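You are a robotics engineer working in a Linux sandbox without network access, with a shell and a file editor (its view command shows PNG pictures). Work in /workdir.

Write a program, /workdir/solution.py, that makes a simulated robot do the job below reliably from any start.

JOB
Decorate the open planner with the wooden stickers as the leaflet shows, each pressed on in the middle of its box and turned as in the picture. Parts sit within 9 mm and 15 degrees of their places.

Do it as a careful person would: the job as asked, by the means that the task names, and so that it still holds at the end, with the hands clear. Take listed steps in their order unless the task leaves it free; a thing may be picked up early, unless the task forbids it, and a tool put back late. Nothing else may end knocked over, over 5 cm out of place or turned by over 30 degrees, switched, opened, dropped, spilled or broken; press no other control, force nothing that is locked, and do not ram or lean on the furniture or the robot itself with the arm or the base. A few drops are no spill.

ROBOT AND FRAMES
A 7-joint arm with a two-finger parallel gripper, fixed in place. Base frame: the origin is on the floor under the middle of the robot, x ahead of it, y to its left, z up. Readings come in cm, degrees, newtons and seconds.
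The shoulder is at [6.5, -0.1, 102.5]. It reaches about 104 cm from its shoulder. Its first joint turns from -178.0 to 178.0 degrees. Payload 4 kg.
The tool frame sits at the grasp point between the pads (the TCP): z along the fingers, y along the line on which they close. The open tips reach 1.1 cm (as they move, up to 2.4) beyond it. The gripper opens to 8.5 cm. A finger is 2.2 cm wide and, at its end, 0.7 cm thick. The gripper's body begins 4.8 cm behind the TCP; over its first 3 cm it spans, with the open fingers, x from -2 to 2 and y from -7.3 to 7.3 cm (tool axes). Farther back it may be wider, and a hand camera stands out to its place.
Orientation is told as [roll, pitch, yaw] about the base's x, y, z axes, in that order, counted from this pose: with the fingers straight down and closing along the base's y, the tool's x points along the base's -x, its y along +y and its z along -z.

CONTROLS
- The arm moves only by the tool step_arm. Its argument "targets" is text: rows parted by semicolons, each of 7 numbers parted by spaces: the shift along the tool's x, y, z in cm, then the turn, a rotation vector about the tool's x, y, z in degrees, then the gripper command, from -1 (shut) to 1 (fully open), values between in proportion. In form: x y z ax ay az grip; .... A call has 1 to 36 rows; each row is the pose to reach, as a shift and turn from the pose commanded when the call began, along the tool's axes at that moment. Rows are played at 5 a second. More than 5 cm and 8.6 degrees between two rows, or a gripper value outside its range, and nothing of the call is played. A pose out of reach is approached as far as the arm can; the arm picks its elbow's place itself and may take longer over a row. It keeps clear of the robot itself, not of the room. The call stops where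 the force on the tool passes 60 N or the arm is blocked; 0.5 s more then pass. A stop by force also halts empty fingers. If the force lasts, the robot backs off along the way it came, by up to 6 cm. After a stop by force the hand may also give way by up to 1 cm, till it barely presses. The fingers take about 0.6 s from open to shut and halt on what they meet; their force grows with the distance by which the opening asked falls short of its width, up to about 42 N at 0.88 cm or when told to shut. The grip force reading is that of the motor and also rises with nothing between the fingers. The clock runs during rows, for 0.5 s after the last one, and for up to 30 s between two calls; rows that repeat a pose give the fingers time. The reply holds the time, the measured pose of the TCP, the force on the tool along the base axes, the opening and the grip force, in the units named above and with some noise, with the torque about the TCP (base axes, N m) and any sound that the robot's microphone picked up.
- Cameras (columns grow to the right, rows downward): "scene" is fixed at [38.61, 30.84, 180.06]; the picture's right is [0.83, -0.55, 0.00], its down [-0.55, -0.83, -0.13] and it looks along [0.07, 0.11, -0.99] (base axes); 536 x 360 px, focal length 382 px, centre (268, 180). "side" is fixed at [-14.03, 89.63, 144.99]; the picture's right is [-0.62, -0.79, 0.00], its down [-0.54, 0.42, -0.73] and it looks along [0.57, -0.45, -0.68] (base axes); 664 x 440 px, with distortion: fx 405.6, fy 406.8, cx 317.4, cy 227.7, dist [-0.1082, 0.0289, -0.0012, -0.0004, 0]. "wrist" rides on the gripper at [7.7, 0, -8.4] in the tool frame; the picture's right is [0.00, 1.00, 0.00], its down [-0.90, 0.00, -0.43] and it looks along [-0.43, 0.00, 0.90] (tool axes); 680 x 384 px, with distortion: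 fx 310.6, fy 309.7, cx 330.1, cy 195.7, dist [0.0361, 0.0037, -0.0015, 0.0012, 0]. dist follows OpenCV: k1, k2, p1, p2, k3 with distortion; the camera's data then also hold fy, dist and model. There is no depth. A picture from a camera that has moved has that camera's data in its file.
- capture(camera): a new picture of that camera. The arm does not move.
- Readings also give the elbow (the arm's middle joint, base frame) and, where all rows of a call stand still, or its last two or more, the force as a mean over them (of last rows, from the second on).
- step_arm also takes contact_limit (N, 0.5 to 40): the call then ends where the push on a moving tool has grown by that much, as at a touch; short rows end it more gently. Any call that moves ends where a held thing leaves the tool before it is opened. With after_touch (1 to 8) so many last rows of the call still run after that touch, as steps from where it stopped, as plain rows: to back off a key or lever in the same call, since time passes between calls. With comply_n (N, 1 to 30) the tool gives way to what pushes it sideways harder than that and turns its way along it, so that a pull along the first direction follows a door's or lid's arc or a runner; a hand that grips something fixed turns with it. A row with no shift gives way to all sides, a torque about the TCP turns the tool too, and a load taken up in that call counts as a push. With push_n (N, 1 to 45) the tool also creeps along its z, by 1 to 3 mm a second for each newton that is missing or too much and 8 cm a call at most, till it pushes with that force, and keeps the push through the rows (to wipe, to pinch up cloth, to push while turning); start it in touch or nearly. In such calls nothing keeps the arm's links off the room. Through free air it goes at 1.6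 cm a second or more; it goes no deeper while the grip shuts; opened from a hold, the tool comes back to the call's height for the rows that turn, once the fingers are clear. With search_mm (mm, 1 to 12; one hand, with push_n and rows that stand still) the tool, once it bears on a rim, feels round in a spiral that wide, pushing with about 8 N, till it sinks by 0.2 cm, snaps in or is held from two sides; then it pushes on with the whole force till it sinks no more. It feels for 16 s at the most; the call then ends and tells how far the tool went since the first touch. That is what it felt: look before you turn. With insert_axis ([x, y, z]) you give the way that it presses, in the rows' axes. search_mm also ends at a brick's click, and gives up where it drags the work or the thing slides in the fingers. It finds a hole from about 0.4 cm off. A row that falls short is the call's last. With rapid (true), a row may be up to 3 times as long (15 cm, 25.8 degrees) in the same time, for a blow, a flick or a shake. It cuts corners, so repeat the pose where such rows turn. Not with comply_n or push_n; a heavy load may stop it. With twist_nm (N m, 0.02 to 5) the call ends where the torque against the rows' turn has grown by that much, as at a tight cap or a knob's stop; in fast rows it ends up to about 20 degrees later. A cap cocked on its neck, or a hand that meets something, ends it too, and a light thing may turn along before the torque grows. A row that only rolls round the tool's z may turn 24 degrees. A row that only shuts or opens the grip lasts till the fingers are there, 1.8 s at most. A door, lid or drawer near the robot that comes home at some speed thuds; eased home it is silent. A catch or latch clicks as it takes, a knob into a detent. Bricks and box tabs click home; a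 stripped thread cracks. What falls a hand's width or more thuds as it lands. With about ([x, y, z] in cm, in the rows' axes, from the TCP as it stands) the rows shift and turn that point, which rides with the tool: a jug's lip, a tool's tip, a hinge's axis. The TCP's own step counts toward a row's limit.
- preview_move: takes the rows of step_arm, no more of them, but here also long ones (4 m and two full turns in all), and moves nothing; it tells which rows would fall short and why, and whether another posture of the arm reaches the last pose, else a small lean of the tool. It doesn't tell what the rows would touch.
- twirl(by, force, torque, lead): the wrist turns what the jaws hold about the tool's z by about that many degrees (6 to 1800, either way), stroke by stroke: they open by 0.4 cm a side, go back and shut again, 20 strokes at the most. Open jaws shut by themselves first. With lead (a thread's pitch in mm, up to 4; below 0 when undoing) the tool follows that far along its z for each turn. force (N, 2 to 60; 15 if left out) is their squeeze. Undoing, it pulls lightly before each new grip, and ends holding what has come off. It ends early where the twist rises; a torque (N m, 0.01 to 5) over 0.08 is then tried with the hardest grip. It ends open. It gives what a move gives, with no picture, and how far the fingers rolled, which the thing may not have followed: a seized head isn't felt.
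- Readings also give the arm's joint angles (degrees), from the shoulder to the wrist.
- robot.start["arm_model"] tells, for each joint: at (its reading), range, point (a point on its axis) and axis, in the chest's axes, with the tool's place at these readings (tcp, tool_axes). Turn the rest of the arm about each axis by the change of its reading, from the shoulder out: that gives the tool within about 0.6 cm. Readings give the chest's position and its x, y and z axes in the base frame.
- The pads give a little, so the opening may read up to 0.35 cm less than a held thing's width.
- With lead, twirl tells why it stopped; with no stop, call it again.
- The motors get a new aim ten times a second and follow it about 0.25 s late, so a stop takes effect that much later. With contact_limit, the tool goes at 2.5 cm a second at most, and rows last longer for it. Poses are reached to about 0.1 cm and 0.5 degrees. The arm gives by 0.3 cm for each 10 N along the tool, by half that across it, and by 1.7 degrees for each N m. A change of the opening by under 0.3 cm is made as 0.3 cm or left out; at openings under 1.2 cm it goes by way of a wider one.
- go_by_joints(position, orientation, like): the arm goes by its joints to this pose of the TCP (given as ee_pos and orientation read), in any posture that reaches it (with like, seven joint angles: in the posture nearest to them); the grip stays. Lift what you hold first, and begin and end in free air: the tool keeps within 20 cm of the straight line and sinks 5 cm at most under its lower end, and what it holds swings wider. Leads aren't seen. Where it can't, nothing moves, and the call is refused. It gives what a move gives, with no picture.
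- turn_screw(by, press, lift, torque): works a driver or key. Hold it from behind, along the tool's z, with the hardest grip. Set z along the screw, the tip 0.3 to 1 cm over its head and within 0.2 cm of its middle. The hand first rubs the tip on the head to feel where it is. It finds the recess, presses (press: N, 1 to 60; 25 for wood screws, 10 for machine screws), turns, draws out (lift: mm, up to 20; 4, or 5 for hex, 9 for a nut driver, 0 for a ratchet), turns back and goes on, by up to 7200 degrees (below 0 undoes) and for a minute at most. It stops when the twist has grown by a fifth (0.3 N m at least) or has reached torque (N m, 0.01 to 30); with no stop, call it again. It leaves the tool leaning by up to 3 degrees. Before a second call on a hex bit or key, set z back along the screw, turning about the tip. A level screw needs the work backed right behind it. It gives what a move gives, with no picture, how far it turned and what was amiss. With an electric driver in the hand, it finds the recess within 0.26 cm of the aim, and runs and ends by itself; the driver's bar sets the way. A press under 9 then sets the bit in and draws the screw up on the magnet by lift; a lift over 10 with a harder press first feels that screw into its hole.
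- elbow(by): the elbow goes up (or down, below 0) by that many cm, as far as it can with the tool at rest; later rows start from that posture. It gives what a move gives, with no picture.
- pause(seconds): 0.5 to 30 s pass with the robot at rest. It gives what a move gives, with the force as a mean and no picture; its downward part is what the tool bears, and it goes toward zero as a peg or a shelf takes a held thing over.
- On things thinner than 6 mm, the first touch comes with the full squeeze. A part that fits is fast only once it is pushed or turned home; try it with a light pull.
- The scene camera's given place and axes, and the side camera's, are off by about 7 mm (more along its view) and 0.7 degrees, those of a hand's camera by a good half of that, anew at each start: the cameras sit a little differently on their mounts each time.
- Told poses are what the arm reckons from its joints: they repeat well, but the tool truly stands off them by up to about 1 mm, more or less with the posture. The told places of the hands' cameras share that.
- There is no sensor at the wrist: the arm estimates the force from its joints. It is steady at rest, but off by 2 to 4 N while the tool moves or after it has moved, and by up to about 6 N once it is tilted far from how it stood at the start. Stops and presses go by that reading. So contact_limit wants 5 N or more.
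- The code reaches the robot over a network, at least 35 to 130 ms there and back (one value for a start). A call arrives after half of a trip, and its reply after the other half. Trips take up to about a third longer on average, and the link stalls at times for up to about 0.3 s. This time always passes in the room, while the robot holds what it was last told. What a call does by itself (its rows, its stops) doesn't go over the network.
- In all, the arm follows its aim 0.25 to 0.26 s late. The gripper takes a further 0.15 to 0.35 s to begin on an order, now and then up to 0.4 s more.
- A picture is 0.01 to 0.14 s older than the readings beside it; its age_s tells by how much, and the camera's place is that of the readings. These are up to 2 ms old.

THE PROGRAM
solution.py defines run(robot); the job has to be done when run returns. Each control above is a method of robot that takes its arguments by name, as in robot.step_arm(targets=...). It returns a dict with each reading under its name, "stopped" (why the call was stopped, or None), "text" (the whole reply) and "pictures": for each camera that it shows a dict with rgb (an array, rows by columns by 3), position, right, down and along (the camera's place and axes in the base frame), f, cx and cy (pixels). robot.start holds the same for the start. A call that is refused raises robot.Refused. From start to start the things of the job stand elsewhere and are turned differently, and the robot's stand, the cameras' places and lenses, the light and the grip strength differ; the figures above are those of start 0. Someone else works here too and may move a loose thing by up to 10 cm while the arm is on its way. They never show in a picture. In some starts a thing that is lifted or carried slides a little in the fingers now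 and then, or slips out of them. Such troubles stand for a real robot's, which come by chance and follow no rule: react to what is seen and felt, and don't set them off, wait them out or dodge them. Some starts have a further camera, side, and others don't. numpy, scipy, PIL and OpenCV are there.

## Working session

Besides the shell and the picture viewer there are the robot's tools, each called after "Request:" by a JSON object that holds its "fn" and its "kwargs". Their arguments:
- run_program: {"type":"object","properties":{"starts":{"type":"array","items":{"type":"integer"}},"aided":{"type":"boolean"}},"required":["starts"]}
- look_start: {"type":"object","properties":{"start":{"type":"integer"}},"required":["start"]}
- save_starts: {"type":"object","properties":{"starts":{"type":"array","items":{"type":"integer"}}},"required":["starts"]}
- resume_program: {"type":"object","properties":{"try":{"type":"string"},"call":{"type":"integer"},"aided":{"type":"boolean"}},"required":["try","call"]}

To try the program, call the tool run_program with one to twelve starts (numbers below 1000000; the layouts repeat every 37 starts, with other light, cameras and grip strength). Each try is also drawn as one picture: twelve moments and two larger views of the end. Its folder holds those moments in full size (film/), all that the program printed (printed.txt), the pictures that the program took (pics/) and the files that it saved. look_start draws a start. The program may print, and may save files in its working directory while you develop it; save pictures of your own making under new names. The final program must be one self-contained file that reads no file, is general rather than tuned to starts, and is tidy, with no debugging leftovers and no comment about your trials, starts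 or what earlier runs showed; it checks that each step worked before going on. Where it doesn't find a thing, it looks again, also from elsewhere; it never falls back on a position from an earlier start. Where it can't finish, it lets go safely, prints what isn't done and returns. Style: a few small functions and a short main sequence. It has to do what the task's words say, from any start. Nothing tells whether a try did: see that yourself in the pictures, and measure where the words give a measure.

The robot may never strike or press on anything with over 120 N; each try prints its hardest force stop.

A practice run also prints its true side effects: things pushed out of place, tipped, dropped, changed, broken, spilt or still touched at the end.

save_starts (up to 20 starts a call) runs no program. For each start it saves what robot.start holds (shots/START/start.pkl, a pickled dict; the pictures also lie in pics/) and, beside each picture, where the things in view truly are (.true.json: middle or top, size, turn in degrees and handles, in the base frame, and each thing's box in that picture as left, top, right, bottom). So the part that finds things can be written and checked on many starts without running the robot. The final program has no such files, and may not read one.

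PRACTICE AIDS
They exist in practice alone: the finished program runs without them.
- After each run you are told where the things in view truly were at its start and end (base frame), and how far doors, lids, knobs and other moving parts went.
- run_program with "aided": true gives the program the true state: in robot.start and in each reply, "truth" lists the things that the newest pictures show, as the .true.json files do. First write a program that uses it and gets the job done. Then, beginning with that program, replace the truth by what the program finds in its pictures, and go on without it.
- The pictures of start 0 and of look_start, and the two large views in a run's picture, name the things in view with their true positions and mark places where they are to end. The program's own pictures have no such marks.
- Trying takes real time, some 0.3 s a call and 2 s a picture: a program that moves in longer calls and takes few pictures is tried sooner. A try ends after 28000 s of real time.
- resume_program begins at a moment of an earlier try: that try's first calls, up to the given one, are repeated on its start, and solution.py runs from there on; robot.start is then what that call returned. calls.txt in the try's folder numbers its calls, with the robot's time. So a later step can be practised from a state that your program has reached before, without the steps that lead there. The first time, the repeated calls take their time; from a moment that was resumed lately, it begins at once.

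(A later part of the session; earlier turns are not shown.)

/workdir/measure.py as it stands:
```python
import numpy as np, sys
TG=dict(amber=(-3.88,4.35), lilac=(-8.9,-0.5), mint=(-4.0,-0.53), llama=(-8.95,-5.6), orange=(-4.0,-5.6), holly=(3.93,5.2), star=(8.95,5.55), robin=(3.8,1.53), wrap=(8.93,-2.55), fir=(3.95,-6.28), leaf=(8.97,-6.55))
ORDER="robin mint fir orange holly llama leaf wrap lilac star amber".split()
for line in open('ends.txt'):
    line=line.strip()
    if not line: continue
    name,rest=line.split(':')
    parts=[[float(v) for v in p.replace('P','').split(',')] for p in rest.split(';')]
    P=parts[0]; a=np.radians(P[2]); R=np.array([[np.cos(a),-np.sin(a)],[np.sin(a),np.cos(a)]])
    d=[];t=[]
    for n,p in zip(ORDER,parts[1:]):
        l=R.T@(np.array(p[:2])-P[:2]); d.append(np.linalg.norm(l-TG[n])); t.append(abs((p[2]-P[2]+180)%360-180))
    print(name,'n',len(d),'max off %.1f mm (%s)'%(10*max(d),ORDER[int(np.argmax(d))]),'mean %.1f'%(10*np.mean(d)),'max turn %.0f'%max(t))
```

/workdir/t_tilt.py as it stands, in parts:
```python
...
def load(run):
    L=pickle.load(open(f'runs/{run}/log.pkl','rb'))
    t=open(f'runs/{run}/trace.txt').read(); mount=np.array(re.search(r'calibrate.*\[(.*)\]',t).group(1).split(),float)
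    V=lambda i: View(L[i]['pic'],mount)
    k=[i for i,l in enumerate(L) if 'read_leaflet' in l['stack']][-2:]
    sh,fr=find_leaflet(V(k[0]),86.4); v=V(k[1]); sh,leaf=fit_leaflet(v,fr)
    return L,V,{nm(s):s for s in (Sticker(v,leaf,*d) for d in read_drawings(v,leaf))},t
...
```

Request:
{"fn": "run_program", "kwargs": {"starts": [2018,2019,2020,2021]}}

```text
start 2018: the program ran to its end; ended at 1231 s after 592 calls; force stops 0; side effects: none; picture: runs/041_start2018/film.png
truly, at the start (base frame, cm): open planner middle [25.6, 51.9, 75.2], turned -102.0 degrees; wooden robin sticker middle [-4.9, 76.1, 76.0], turned -52.0 degrees; wooden mint flower sticker middle [-1.1, 69.5, 76.0], turned -68.0 degrees; wooden fir tree sticker middle [3.0, 63.1, 76.0], turned -55.0 degrees; wooden orange flower sticker middle [2.5, 80.3, 76.0], turned -64.0 degrees; wooden holly sticker middle [6.0, 73.6, 76.0], turned -49.0 degrees; wooden llama sticker middle [10.1, 67.3, 76.0], turned -62.0 degrees; wooden leaf sticker middle [39.3, 30.2, 76.0], turned -43.0 degrees; wooden wrap presents sticker middle [44.1, 24.5, 76.0], turned -59.0 degrees; wooden lilac flower sticker middle [49.0, 18.7, 76.0], turned -46.0 degrees; wooden star sticker middle [45.8, 35.7, 76.0], turned -55.0 degrees; wooden amber flower sticker middle [50.5, 29.9, 76.0], turned -40.0 degrees; long sticker board middle [2.6, 71.6, 74.9], turned -59.0 degrees
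truly, at the end (base frame, cm): open planner middle [25.6, 52.0, 75.2], turned -102.0 degrees; wooden robin sticker middle [26.3, 48.0, 75.4], turned -100.0 degrees; wooden mint flower sticker middle [26.0, 56.0, 75.4], turned -102.0 degrees; wooden fir tree sticker middle [18.6, 49.4, 75.4], turned -102.0 degrees; wooden orange flower sticker middle [20.9, 57.0, 75.4], turned -102.0 degrees; wooden holly sticker middle [29.9, 47.0, 75.4], turned -101.0 degrees; wooden llama sticker middle [21.9, 61.9, 75.4], turned -103.0 degrees; wooden leaf sticker middle [17.3, 44.5, 75.4], turned -103.0 degrees; wooden wrap presents sticker middle [21.3, 43.7, 75.4], turned -104.0 degrees; wooden lilac flower sticker middle [26.9, 60.8, 75.4], turned -101.0 degrees; wooden star sticker middle [29.2, 42.1, 75.4], turned -102.0 degrees; wooden amber flower sticker middle [30.6, 54.9, 75.4], turned -102.0 degrees; sticker leaflet middle [49.4, 73.4, 87.3], turned -37.0 degrees; long sticker board middle [2.6, 71.7, 74.9], turned -59.0 degrees; short sticker board middle [47.5, 27.1, 74.9], turned -50.0 degrees

start 2019: the program ran to its end; ended at 1106 s after 549 calls; force stops 0; side effects: none; picture: runs/041_start2019/film.png
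truly, at the start (base frame, cm): open planner middle [46.4, 45.4, 75.2], turned 179.0 degrees; wooden robin sticker middle [10.5, 67.2, 76.0], turned -42.0 degrees; wooden mint flower sticker middle [15.5, 61.4, 76.0], turned -58.0 degrees; wooden fir tree sticker middle [20.7, 55.9, 76.0], turned -45.0 degrees; wooden orange flower sticker middle [17.0, 72.6, 76.0], turned -54.0 degrees; wooden holly sticker middle [21.7, 66.7, 76.0], turned -39.0 degrees; wooden llama sticker middle [26.9, 61.3, 76.0], turned -52.0 degrees; wooden leaf sticker middle [53.3, 22.8, 76.0], turned -38.0 degrees; wooden wrap presents sticker middle [58.5, 17.5, 76.0], turned -54.0 degrees; wooden lilac flower sticker middle [63.9, 12.2, 76.0], turned -41.0 degrees; wooden star sticker middle [59.3, 28.8, 76.0], turned -50.0 degrees; wooden amber flower sticker middle [64.5, 23.5, 76.0], turned -35.0 degrees; long sticker board middle [18.7, 64.1, 74.9], turned -49.0 degrees
truly, at the end (base frame, cm): open planner middle [46.4, 45.4, 75.2], turned 179.0 degrees; wooden robin sticker middle [42.7, 43.9, 75.4], turned -180.0 degrees; wooden mint flower sticker middle [50.6, 45.9, 75.4], turned 178.0 degrees; wooden fir tree sticker middle [42.6, 51.8, 75.4], turned 179.0 degrees; wooden orange flower sticker middle [50.5, 50.9, 75.4], turned 179.0 degrees; wooden holly sticker middle [42.5, 40.3, 75.4], turned -180.0 degrees; wooden llama sticker middle [55.4, 50.9, 75.4], turned 179.0 degrees; wooden leaf sticker middle [37.6, 52.1, 75.4], turned 179.0 degrees; wooden wrap presents sticker middle [37.5, 48.1, 75.4], turned -180.0 degrees; wooden lilac flower sticker middle [55.3, 45.7, 75.4], turned 180.0 degrees; wooden star sticker middle [37.4, 40.0, 75.4], turned 180.0 degrees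; wooden amber flower sticker middle [50.3, 41.0, 75.4], turned 180.0 degrees; sticker leaflet middle [62.4, 70.1, 87.3], turned -43.0 degrees; short sticker board middle [61.7, 20.5, 74.9], turned -45.0 degrees; long sticker board middle [18.6, 64.6, 74.9], turned -49.0 degrees

start 2020: the program ran to its end; ended at 1088 s after 547 calls; force stops 0; side effects: none; picture: runs/041_start2020/film.png
truly, at the start (base frame, cm): open planner middle [37.0, 51.3, 75.2], turned -178.0 degrees; wooden robin sticker middle [1.5, 74.2, 76.0], turned -38.0 degrees; wooden mint flower sticker middle [6.8, 68.8, 76.0], turned -54.0 degrees; wooden fir tree sticker middle [12.4, 63.7, 76.0], turned -41.0 degrees; wooden orange flower sticker middle [7.5, 80.1, 76.0], turned -50.0 degrees; wooden holly sticker middle [12.6, 74.5, 76.0], turned -35.0 degrees; wooden llama sticker middle [18.2, 69.5, 76.0], turned -48.0 degrees; wooden leaf sticker middle [46.2, 29.9, 76.0], turned -38.0 degrees; wooden wrap presents sticker middle [51.5, 24.6, 76.0], turned -54.0 degrees; wooden lilac flower sticker middle [56.8, 19.3, 76.0], turned -41.0 degrees; wooden star sticker middle [52.2, 35.9, 76.0], turned -50.0 degrees; wooden amber flower sticker middle [57.4, 30.6, 76.0], turned -35.0 degrees; short sticker board middle [54.4, 27.6, 74.9], turned -45.0 degrees
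truly, at the end (base frame, cm): open planner middle [37.0, 51.3, 75.2], turned -178.0 degrees; wooden robin sticker middle [33.3, 49.7, 75.4], turned -178.0 degrees; wooden mint flower sticker middle [41.0, 52.0, 75.4], turned -179.0 degrees; wooden fir tree sticker middle [32.8, 57.5, 75.4], turned -180.0 degrees; wooden orange flower sticker middle [40.9, 57.0, 75.4], turned -179.0 degrees; wooden holly sticker middle [33.2, 46.0, 75.4], turned -179.0 degrees; wooden llama sticker middle [45.9, 57.3, 75.4], turned -178.0 degrees; wooden leaf sticker middle [27.9, 57.7, 75.4], turned -179.0 degrees; wooden wrap presents sticker middle [28.0, 53.6, 75.4], turned 179.0 degrees; wooden lilac flower sticker middle [45.9, 52.1, 75.4], turned -179.0 degrees; wooden star sticker middle [28.2, 45.6, 75.4], turned -178.0 degrees; wooden amber flower sticker middle [41.0, 47.1, 75.4], turned -178.0 degrees; sticker leaflet middle [53.0, 78.1, 87.3], turned -42.0 degrees; short sticker board middle [54.4, 27.8, 74.9], turned -45.0 degrees; long sticker board middle [9.7, 72.3, 74.9], turned -45.0 degrees

start 2021: the program ran to its end; ended at 1217 s after 596 calls; force stops 0; side effects: none; picture: runs/041_start2021/film.png
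truly, at the start (base frame, cm): open planner middle [41.3, 42.9, 75.2], turned -94.0 degrees; wooden robin sticker middle [8.1, 65.4, 76.0], turned -24.0 degrees; wooden mint flower sticker middle [14.6, 61.5, 76.0], turned -40.0 degrees; wooden fir tree sticker middle [21.2, 57.8, 76.0], turned -27.0 degrees; wooden orange flower sticker middle [12.6, 72.6, 76.0], turned -36.0 degrees; wooden holly sticker middle [18.8, 68.4, 76.0], turned -21.0 degrees; wooden llama sticker middle [25.5, 64.9, 76.0], turned -34.0 degrees; wooden leaf sticker middle [53.5, 21.9, 76.0], turned -28.0 degrees; wooden wrap presents sticker middle [59.6, 17.6, 76.0], turned -44.0 degrees; wooden lilac flower sticker middle [65.9, 13.3, 76.0], turned -31.0 degrees; wooden star sticker middle [58.3, 28.9, 76.0], turned -40.0 degrees; wooden amber flower sticker middle [64.4, 24.5, 76.0], turned -25.0 degrees; long sticker board middle [16.8, 65.0, 74.9], turned -31.0 degrees
truly, at the end (base frame, cm): open planner middle [41.4, 42.9, 75.2], turned -94.0 degrees; wooden robin sticker middle [42.6, 39.1, 75.4], turned -94.0 degrees; wooden mint flower sticker middle [41.1, 47.0, 75.4], turned -94.0 degrees; wooden fir tree sticker middle [34.8, 39.4, 75.4], turned -95.0 degrees; wooden orange flower sticker middle [36.1, 47.3, 75.4], turned -95.0 degrees; wooden holly sticker middle [46.3, 38.7, 75.4], turned -95.0 degrees; wooden llama sticker middle [36.3, 52.3, 75.4], turned -92.0 degrees; wooden leaf sticker middle [34.2, 34.5, 75.4], turned -96.0 degrees; wooden wrap presents sticker middle [38.2, 34.2, 75.4], turned -92.0 degrees; wooden lilac flower sticker middle [41.5, 51.7, 75.4], turned -95.0 degrees; wooden star sticker middle [46.3, 33.6, 75.4], turned -94.0 degrees;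 wooden amber flower sticker middle [46.0, 46.5, 75.4], turned -93.0 degrees; sticker leaflet middle [64.1, 66.7, 87.3], turned -41.0 degrees; short sticker board middle [62.3, 20.9, 74.9], turned -35.0 degrees; long sticker board middle [16.8, 65.1, 74.9], turned -31.0 degrees
```

```bash
cd /workdir && cat >> ends.txt <<'EOF'
2018: P 25.6,52.0,-102; 26.3,48.0,-100; 26.0,56.0,-102; 18.6,49.4,-102; 20.9,57.0,-102; 29.9,47.0,-101; 21.9,61.9,-103; 17.3,44.5,-103; 21.3,43.7,-104; 26.9,60.8,-101; 29.2,42.1,-102; 30.6,54.9,-102
2019: P 46.4,45.4,179; 42.7,43.9,-180; 50.6,45.9,178; 42.6,51.8,179; 50.5,50.9,179; 42.5,40.3,-180; 55.4,50.9,179; 37.6,52.1,179; 37.5,48.1,-180; 55.3,45.7,180; 37.4,40.0,180; 50.3,41.0,180
2020: P 37.0,51.3,-178; 33.3,49.7,-178; 41.0,52.0,-179; 32.8,57.5,-180; 40.9,57.0,-179; 33.2,46.0,-179; 45.9,57.3,-178; 27.9,57.7,-179; 28.0,53.6,179; 45.9,52.1,-179; 28.2,45.6,-178; 41.0,47.1,-178
2021: P 41.4,42.9,-94; 42.6,39.1,-94; 41.1,47.0,-94; 34.8,39.4,-95; 36.1,47.3,-95; 46.3,38.7,-95; 36.3,52.3,-92; 34.2,34.5,-96; 38.2,34.2,-92; 41.5,51.7,-95; 46.3,33.6,-94; 46.0,46.5,-93
EOF
python measure.py; for d in runs/041_*; do echo $d; cat $d/printed.txt; ls $d/pics | wc -l; done; head -30 runs/041_start2018/calls.txt
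```

```text
2010 n 11 max off 2.0 mm (mint) mean 1.0 max turn 2
2011 n 11 max off 1.8 mm (star) mean 1.1 max turn 3
2012 n 11 max off 1.1 mm (orange) mean 0.8 max turn 2
2013 n 11 max off 1.7 mm (orange) mean 1.1 max turn 2
2018 n 11 max off 1.1 mm (wrap) mean 0.7 max turn 2
2019 n 11 max off 2.0 mm (mint) mean 0.8 max turn 1
2020 n 11 max off 1.9 mm (leaf) mean 0.9 max turn 3
2021 n 11 max off 1.6 mm (llama) mean 0.8 max turn 2
runs/041_start2018
242
runs/041_start2019
214
runs/041_start2020
214
runs/041_start2021
230
1 1.2 s step_arm
2 7.0 s go_by_joints
3 8.1 s pause
4 8.3 s capture
5 13.4 s go_by_joints
6 14.6 s pause
7 14.7 s capture
8 25.5 s go_by_joints
9 26.6 s pause
10 26.8 s capture
11 38.8 s go_by_joints
12 39.9 s pause
13 40.0 s capture
14 46.6 s go_by_joints
15 47.7 s pause
16 47.8 s capture
17 50.2 s go_by_joints
18 51.3 s pause
19 51.4 s capture
20 55.9 s go_by_joints
21 57.0 s pause
22 57.3 s capture
23 61.6 s go_by_joints
24 62.7 s pause
25 62.9 s capture
26 68.0 s go_by_joints
27 69.2 s pause
28 69.3 s capture
29 71.0 s go_by_joints
30 72.1 s pause
```

View /workdir/runs/041_start2018/film.png

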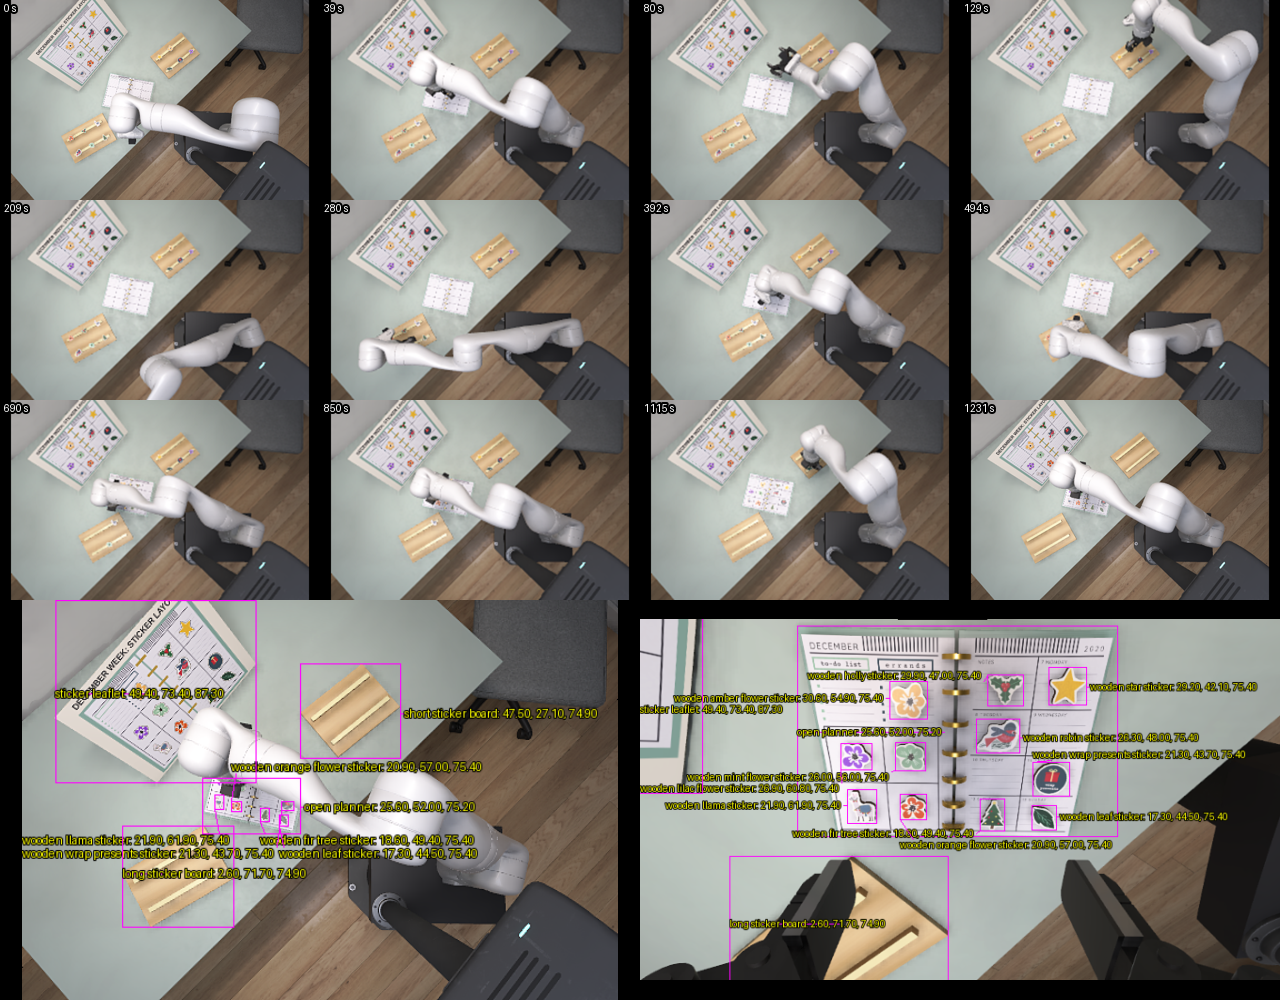

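Request:
{"fn": "run_program", "kwargs": {"starts": [2023,2025,2026,2027]}}

```text
start 2023: the program ran to its end; ended at 1165 s after 556 calls; force stops 0; side effects: none; picture: runs/042_start2023/film.png
truly, at the start (base frame, cm): open planner middle [39.7, 47.2, 75.2], turned -102.0 degrees; wooden robin sticker middle [4.7, 71.3, 76.0], turned -34.0 degrees; wooden mint flower sticker middle [10.4, 66.3, 76.0], turned -50.0 degrees; wooden fir tree sticker middle [16.3, 61.6, 76.0], turned -37.0 degrees; wooden orange flower sticker middle [10.3, 77.6, 76.0], turned -46.0 degrees; wooden holly sticker middle [15.8, 72.4, 76.0], turned -31.0 degrees; wooden llama sticker middle [21.7, 67.8, 76.0], turned -44.0 degrees; wooden leaf sticker middle [48.9, 27.0, 76.0], turned -36.0 degrees; wooden wrap presents sticker middle [54.3, 21.9, 76.0], turned -52.0 degrees; wooden lilac flower sticker middle [59.8, 16.7, 76.0], turned -39.0 degrees; wooden star sticker middle [54.6, 33.2, 76.0], turned -48.0 degrees; wooden amber flower sticker middle [60.0, 28.0, 76.0], turned -33.0 degrees; short sticker board middle [57.2, 24.9, 74.9], turned -43.0 degrees; sticker leaflet middle [57.7, 70.8, 87.3], turned -49.0 degrees
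truly, at the end (base frame, cm): open planner middle [39.7, 47.2, 75.2], turned -102.0 degrees; wooden robin sticker middle [40.6, 43.2, 75.4], turned -103.0 degrees; wooden mint flower sticker middle [40.1, 51.3, 75.4], turned -104.0 degrees; wooden fir tree sticker middle [32.7, 44.7, 75.4], turned -102.0 degrees; wooden orange flower sticker middle [35.2, 52.3, 75.4], turned -104.0 degrees; wooden holly sticker middle [44.1, 42.4, 75.4], turned -102.0 degrees; wooden llama sticker middle [36.1, 57.2, 75.4], turned -104.0 degrees; wooden leaf sticker middle [31.4, 39.8, 75.4], turned -103.0 degrees; wooden wrap presents sticker middle [35.4, 39.0, 75.4], turned -105.0 degrees; wooden lilac flower sticker middle [41.1, 56.0, 75.4], turned -102.0 degrees; wooden star sticker middle [43.3, 37.3, 75.4], turned -103.0 degrees; wooden amber flower sticker middle [44.8, 50.1, 75.4], turned -103.0 degrees; sticker leaflet middle [57.7, 70.8, 87.3], turned -49.0 degrees; short sticker board middle [57.1, 25.0, 74.9], turned -43.0 degrees; long sticker board middle [12.9, 69.7, 74.9], turned -40.0 degrees

start 2025: the program ran to its end; ended at 1144 s after 544 calls; force stops 0; side effects: none; picture: runs/042_start2025/film.png
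truly, at the start (base frame, cm): open planner middle [45.8, 43.5, 75.2], turned 11.0 degrees; wooden robin sticker middle [17.2, 67.5, 76.0], turned -41.0 degrees; wooden mint flower sticker middle [22.3, 61.8, 76.0], turned -57.0 degrees; wooden fir tree sticker middle [27.5, 56.3, 76.0], turned -44.0 degrees; wooden orange flower sticker middle [23.7, 73.0, 76.0], turned -53.0 degrees; wooden holly sticker middle [28.4, 67.2, 76.0], turned -38.0 degrees; wooden llama sticker middle [33.7, 61.8, 76.0], turned -51.0 degrees; wooden leaf sticker middle [60.6, 21.6, 76.0], turned -33.0 degrees; wooden wrap presents sticker middle [66.3, 16.8, 76.0], turned -49.0 degrees; wooden lilac flower sticker middle [72.0, 11.8, 76.0], turned -36.0 degrees; wooden star sticker middle [66.1, 28.1, 76.0], turned -45.0 degrees; wooden amber flower sticker middle [71.7, 23.1, 76.0], turned -30.0 degrees; long sticker board middle [25.4, 64.5, 74.9], turned -48.0 degrees
truly, at the end (base frame, cm): open planner middle [45.9, 43.5, 75.2], turned 11.0 degrees; wooden robin sticker middle [49.2, 45.6, 75.4], turned 11.0 degrees; wooden mint flower sticker middle [42.0, 42.2, 75.4], turned 11.0 degrees; wooden fir tree sticker middle [50.9, 38.0, 75.4], turned 11.0 degrees; wooden orange flower sticker middle [43.0, 37.2, 75.4], turned 12.0 degrees; wooden holly sticker middle [48.7, 49.3, 75.4], turned 11.0 degrees; wooden llama sticker middle [38.2, 36.3, 75.4], turned 12.0 degrees; wooden leaf sticker middle [55.9, 38.7, 75.4], turned 10.0 degrees; wooden wrap presents sticker middle [55.1, 42.6, 75.4], turned 13.0 degrees; wooden lilac flower sticker middle [37.2, 41.2, 75.4], turned 11.0 degrees; wooden star sticker middle [53.5, 50.7, 75.4], turned 11.0 degrees; wooden amber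 flower sticker middle [41.2, 47.1, 75.4], turned 10.0 degrees; long sticker board middle [25.5, 65.0, 74.9], turned -48.0 degrees; sticker leaflet middle [74.7, 64.4, 87.3], turned -51.0 degrees; short sticker board middle [69.0, 20.0, 74.9], turned -41.0 degrees

start 2026: the program ran to its end; ended at 1128 s after 561 calls; force stops 0; side effects: none; picture: runs/042_start2026/film.png
truly, at the start (base frame, cm): open planner middle [43.7, 49.4, 75.2], turned -29.0 degrees; wooden robin sticker middle [9.3, 66.9, 76.0], turned -38.0 degrees; wooden mint flower sticker middle [14.7, 61.4, 76.0], turned -54.0 degrees; wooden fir tree sticker middle [20.2, 56.3, 76.0], turned -41.0 degrees; wooden orange flower sticker middle [15.4, 72.7, 76.0], turned -50.0 degrees; wooden holly sticker middle [20.5, 67.1, 76.0], turned -35.0 degrees; wooden llama sticker middle [26.0, 62.1, 76.0], turned -48.0 degrees; wooden leaf sticker middle [52.2, 24.4, 76.0], turned -47.0 degrees; wooden wrap presents sticker middle [56.6, 18.4, 76.0], turned -63.0 degrees; wooden lilac flower sticker middle [61.1, 12.3, 76.0], turned -50.0 degrees; wooden star sticker middle [59.1, 29.5, 76.0], turned -59.0 degrees; wooden amber flower sticker middle [63.4, 23.4, 76.0], turned -44.0 degrees; long sticker board middle [17.7, 64.3, 74.9], turned -45.0 degrees
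truly, at the end (base frame, cm): open planner middle [43.7, 49.4, 75.2], turned -29.0 degrees; wooden robin sticker middle [47.7, 48.9, 75.4], turned -27.0 degrees; wooden mint flower sticker middle [40.0, 50.9, 75.4], turned -29.0 degrees; wooden fir tree sticker middle [44.2, 42.0, 75.4], turned -30.0 degrees; wooden orange flower sticker middle [37.5, 46.4, 75.4], turned -28.0 degrees; wooden holly sticker middle [49.6, 52.1, 75.4], turned -28.0 degrees; wooden llama sticker middle [33.1, 48.8, 75.4], turned -27.0 degrees; wooden leaf sticker middle [48.5, 39.3, 75.4], turned -30.0 degrees; wooden wrap presents sticker middle [50.3, 42.9, 75.4], turned -27.0 degrees; wooden lilac flower sticker middle [35.6, 53.2, 75.4], turned -28.0 degrees; wooden star sticker middle [54.2, 50.0, 75.4], turned -28.0 degrees; wooden amber flower sticker middle [42.4, 55.1, 75.4], turned -29.0 degrees; sticker leaflet middle [61.5, 67.4, 87.3], turned -49.0 degrees; long sticker board middle [17.7, 64.6, 74.9], turned -45.0 degrees; short sticker board middle [60.1, 21.0, 74.9], turned -53.0 degrees

start 2027: the program ran to its end; ended at 1269 s after 625 calls; force stops 0; side effects: none; picture: runs/042_start2027/film.png
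truly, at the start (base frame, cm): open planner middle [30.9, 44.8, 75.2], turned -161.0 degrees; wooden robin sticker middle [-1.2, 70.9, 76.0], turned -37.0 degrees; wooden mint flower sticker middle [4.2, 65.6, 76.0], turned -53.0 degrees; wooden fir tree sticker middle [9.8, 60.5, 76.0], turned -40.0 degrees; wooden orange flower sticker middle [4.8, 76.9, 76.0], turned -49.0 degrees; wooden holly sticker middle [10.0, 71.4, 76.0], turned -34.0 degrees; wooden llama sticker middle [15.6, 66.4, 76.0], turned -47.0 degrees; wooden leaf sticker middle [42.7, 26.4, 76.0], turned -38.0 degrees; wooden wrap presents sticker middle [47.9, 21.1, 76.0], turned -54.0 degrees; wooden lilac flower sticker middle [53.3, 15.7, 76.0], turned -41.0 degrees; wooden star sticker middle [48.7, 32.4, 76.0], turned -50.0 degrees; wooden amber flower sticker middle [53.9, 27.0, 76.0], turned -35.0 degrees; long sticker board middle [7.2, 68.5, 74.9], turned -44.0 degrees
truly, at the end (base frame, cm): open planner middle [30.9, 44.8, 75.2], turned -161.0 degrees; wooden robin sticker middle [27.8, 42.1, 75.4], turned -161.0 degrees; wooden mint flower sticker middle [34.5, 46.7, 75.4], turned -162.0 degrees; wooden fir tree sticker middle [25.1, 49.5, 75.4], turned -162.0 degrees; wooden orange flower sticker middle [32.7, 51.3, 75.4], turned -162.0 degrees; wooden holly sticker middle [28.8, 38.6, 75.4], turned -160.0 degrees; wooden llama sticker middle [37.5, 53.0, 75.4], turned -160.0 degrees; wooden leaf sticker middle [20.3, 48.2, 75.4], turned -162.0 degrees; wooden wrap presents sticker middle [21.5, 44.3, 75.4], turned -163.0 degrees; wooden lilac flower sticker middle [39.1, 48.2, 75.4], turned -162.0 degrees; wooden star sticker middle [24.1, 36.8, 75.4], turned -160.0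 degrees; wooden amber flower sticker middle [35.9, 41.9, 75.4], turned -161.0 degrees; sticker leaflet middle [50.2, 69.6, 87.3], turned -52.0 degrees; short sticker board middle [51.4, 23.8, 74.9], turned -46.0 degrees; long sticker board middle [7.3, 68.6, 74.9], turned -45.0 degrees
```

```bash
cd /workdir && ls runs/041_start2018/pics | head; cat runs/041_start2018/pics/$(ls runs/041_start2018/pics | grep json | sed -n 40p); ls runs/041_start2018
```

```text
000_scene.json
000_scene.png
000_side.json
000_side.png
000_wrist.json
000_wrist.png
005_wrist.json
005_wrist.png
009_wrist.json
009_wrist.png
{"position": [8.64, 74.16, 100.97], "right": [0.5038, -0.8633, -0.0321], "down": [-0.7795, -0.4703, 0.4138], "along": [-0.3723, -0.1834, -0.9098], "f": 310.6, "cx": 330.1, "cy": 195.7, "fy": 309.7, "dist": [0.0361, 0.0037, -0.0015, 0.0012, 0], "model": "radial", "age_s": 0.046}calls.txt
film
film.png
pics
printed.txt
solution.py
```

```bash
cd /workdir && cat >> ends.txt <<'EOF'
2023: P 39.7,47.2,-102; 40.6,43.2,-103; 40.1,51.3,-104; 32.7,44.7,-102; 35.2,52.3,-104; 44.1,42.4,-102; 36.1,57.2,-104; 31.4,39.8,-103; 35.4,39.0,-105; 41.1,56.0,-102; 43.3,37.3,-103; 44.8,50.1,-103
2025: P 45.9,43.5,11; 49.2,45.6,11; 42.0,42.2,11; 50.9,38.0,11; 43.0,37.2,12; 48.7,49.3,11; 38.2,36.3,12; 55.9,38.7,10; 55.1,42.6,13; 37.2,41.2,11; 53.5,50.7,11; 41.2,47.1,10
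2026: P 43.7,49.4,-29; 47.7,48.9,-27; 40.0,50.9,-29; 44.2,42.0,-30; 37.5,46.4,-28; 49.6,52.1,-28; 33.1,48.8,-27; 48.5,39.3,-30; 50.3,42.9,-27; 35.6,53.2,-28; 54.2,50.0,-28; 42.4,55.1,-29
2027: P 30.9,44.8,-161; 27.8,42.1,-161; 34.5,46.7,-162; 25.1,49.5,-162; 32.7,51.3,-162; 28.8,38.6,-160; 37.5,53.0,-160; 20.3,48.2,-162; 21.5,44.3,-163; 39.1,48.2,-162; 24.1,36.8,-160; 35.9,41.9,-161
EOF
python measure.py; for d in runs/042_*; do cat $d/printed.txt; done
cat > seq.py.txt <<'EOF'
import json,glob,sys,numpy as np,os
P={l.split(':')[0]:[float(v) for v in l.split(':')[1].split(';')[0].replace('P','').split(',')] for l in open('ends.txt') if l.strip()}
for d in sorted(glob.glob('runs/04[0-9]_start*')):
    s=d.split('start')[1]; p=P[s]; a=np.radians(p[2]); R=np.array([[np.cos(a),-np.sin(a)],[np.sin(a),np.cos(a)]])
    out=[]
    for f in sorted(glob.glob(d+'/pics/*_wrist.json')):
        j=json.load(open(f)); r,dn,al=[np.array(j[k]) for k in('right','down','along')]
        tx=-0.90*dn-0.43*al; tz=-0.43*dn+0.90*al; tx/=np.linalg.norm(tx); tz/=np.linalg.norm(tz)
        tip=np.array(j['position'])-7.7*tx+(8.4+2.33)*tz
        h=tip[2]-75.0; l=R.T@(tip[:2]-p[:2]); on=abs(l[0])<12.6 and abs(l[1])<9.5
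        n=os.path.basename(f).split('_')[0]
        if h>8.5: c='.'
        elif h>5.5: c='p' if on else 'b'
        else: c=('[L%s]' if on else '[K%s]')%n
        out.append(c)
    print(s,''.join(out))
EOF
python - < seq.py.txt
```

```text
2010 n 11 max off 2.0 mm (mint) mean 1.0 max turn 2
2011 n 11 max off 1.8 mm (star) mean 1.1 max turn 3
2012 n 11 max off 1.1 mm (orange) mean 0.8 max turn 2
2013 n 11 max off 1.7 mm (orange) mean 1.1 max turn 2
2018 n 11 max off 1.1 mm (wrap) mean 0.7 max turn 2
2019 n 11 max off 2.0 mm (mint) mean 0.8 max turn 1
2020 n 11 max off 1.9 mm (leaf) mean 0.9 max turn 3
2021 n 11 max off 1.6 mm (llama) mean 0.8 max turn 2
2023 n 11 max off 2.0 mm (robin) mean 0.9 max turn 3
2025 n 11 max off 1.9 mm (robin) mean 1.0 max turn 2
2026 n 11 max off 1.3 mm (leaf) mean 0.7 max turn 2
2027 n 11 max off 2.2 mm (star) mean 1.0 max turn 2
2010 ....................bb[K088][L098]pppbb[K134][L143]pppbb[K179][L188]pppbb[K223][L232]pppbb..bb[K288][L297]pppbb[K331][L340]pppppppbb[K402][L410]pppbb[K443][L452]pppbb[K486][L494]bppbb[K529][L537]bppbb[K570][L579]bpppbpp....
2011 ....................bb[K086][L095]pppbb[K132][L141]pppbb[K176][L185]bppbb[K220][L229]pppbb[K263][L272]pppbb[K307][L315]pppbb[K349][L358]bppbb[K391][L400]bppbb[K433][L442]pppbb[K475][L483]pppbb[K518][L526]bpp..
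2012 ....................bb[K086][L096]pppbb[K132][L141]pppbb[K178][L187]pppbb[K222][L230]pppbb..bb[K286]pp[L305][L313]bppbb[K347]pppp[L379][L388]pppbb[K421]pb[K440][L448]pppbb[K482][L489]pppbb[K522][L531]bppbb[K565][L573]bppbb[K607][L615]bpp....
2013 ....................bb[K086][L096]pppbb[K133][L142]pppbb..bb[K200][L210]pppbb[K245][L253]pppbb[K287][L296]pppbb[K330][L338]pppbb[K372][L382]pppbb[K415][L422]pppbb[K456][L463]bppbb[K496][L504]bppbb[K537][L544]ppp....
2018 ..................................bb..bb[K168][L177]pppbb[K212][L221]pppbb[K255][L262]pppbb[K298][L306]pppbb[K340][L347]pppbb[K381][L389]pppbb[K423][L431]pppbb[K465][L472]pppbb[K505][L512]bppbb[K545][L554]bppbb[K587][L595]bpp....
2019 ....................bb[K087][L097]pppbb[K133][L141]pppbb[K178][L186]pppbb[K220][L229]pppbb..bb[K286][L295]pppbb[K329][L338]pppbb[K372][L380]pppbb[K414][L422]pppbb[K457][L465]bppbb[K499][L508]bppbb[K542][L550]bpp....
2020 ....................bb..bb[K110][L120]pppbb[K156][L163]pppbb[K200][L207]pppbb[K242][L251]pppbb[K285][L294]pppbb[K328][L337]pppbb[K371][L379]pppbb[K413][L421]pppbb[K455][L463]bppbb[K497][L506]bppbb[K540][L548]bpp....
2021 ....................bb[K086][L095]pppbb[K132][L141]pppbb[K177][L187]pppppppbb[K251][L258]pppbb..bb[K315][L323]pppbb[K357][L365]pppppppbb[K427][L436]pppbb[K469][L476]pppbb[K509][L517]bppbb[K550][L558]bppbb[K591][L598]bpp....
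2023 ....................bb[K087][L096]pppbb[K133][L142]pppbb..bb[K200][L209]pppbb[K244][L252]pppbb[K286]pp[L304][L311]bppbb[K345][L354]pppbb[K388][L396]pppbb[K429][L437]pppbb[K470][L478]bppbb[K511][L518]bppbb[K551][L558]bpp....
2025 ....................bb[K087][L096]pppbb[K133][L142]pppbb[K178][L186]pppbb[K222][L231]pppbb..bb[K288][L297]pppbb[K331][L339]pppbb[K372][L381]bppbb[K414][L423]bppbb[K456][L465]pppbb[K498][L506]pppbb[K539][L547]ppp....
2026 ....................bb[K087][L097]pppbb[K134][L143]pppbb[K178][L188]pppbb[K223][L232]pppbb..bb[K289][L297]pppbb[K331][L340]pppbb[K373]bb[K390][L401]pppbb[K434][L441]bppbb[K475][L482]bppbb[K515][L523]pppbb[K556][L563]ppp....
2027 ..................................bb[K146][L155]pppbb[K190][L198]pppbb[K234][L242]pppbb[K277][L284]pppbb..bb[K340][L349]pppppppbb[K411][L419]pppbb[K452][L461]pppbb[K494][L502]bppbb[K536][L544]bppbb[K577][L585]pppbb[K619][L627]bpp....
```

```bash
cd /workdir && cat > sheet.txt <<'EOF'
import sys,glob,os,cv2,numpy as np
def sheet(name,rows,cols,scale):
    tiles=[]
    for run,lo,hi in rows:
        d=glob.glob('runs/04*_start%s'%run)[0]
        fs=[f for f in sorted(glob.glob(d+'/pics/*_wrist.png')) if lo<=int(os.path.basename(f).split('_')[0])<=hi]
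        t=[]
        for f in fs:
            im=cv2.resize(cv2.imread(f),None,fx=scale,fy=scale,interpolation=cv2.INTER_AREA)
            cv2.putText(im,'%s %s'%(run,os.path.basename(f)[:3]),(4,16),0,0.55,(0,0,255),2); t.append(im)
        while len(t)%cols: t.append(np.zeros_like(t[0]))
        tiles+=t
    cv2.imwrite(name,np.vstack([np.hstack(tiles[i:i+cols]) for i in range(0,len(tiles),cols)]))
sheet('v_slips.png',[(2012,286,305),(2012,347,379),(2012,421,440),(2023,286,304),(2026,373,390)],4,0.6)
sheet('v_cling.png',[(2010,340,395),(2021,187,244),(2021,365,420),(2027,349,404)],5,0.5)
sheet('v_survey.png',[(2018,54,160),(2027,54,135)],6,0.42)
EOF
python - < sheet.txt
```

```text
(no output)
```

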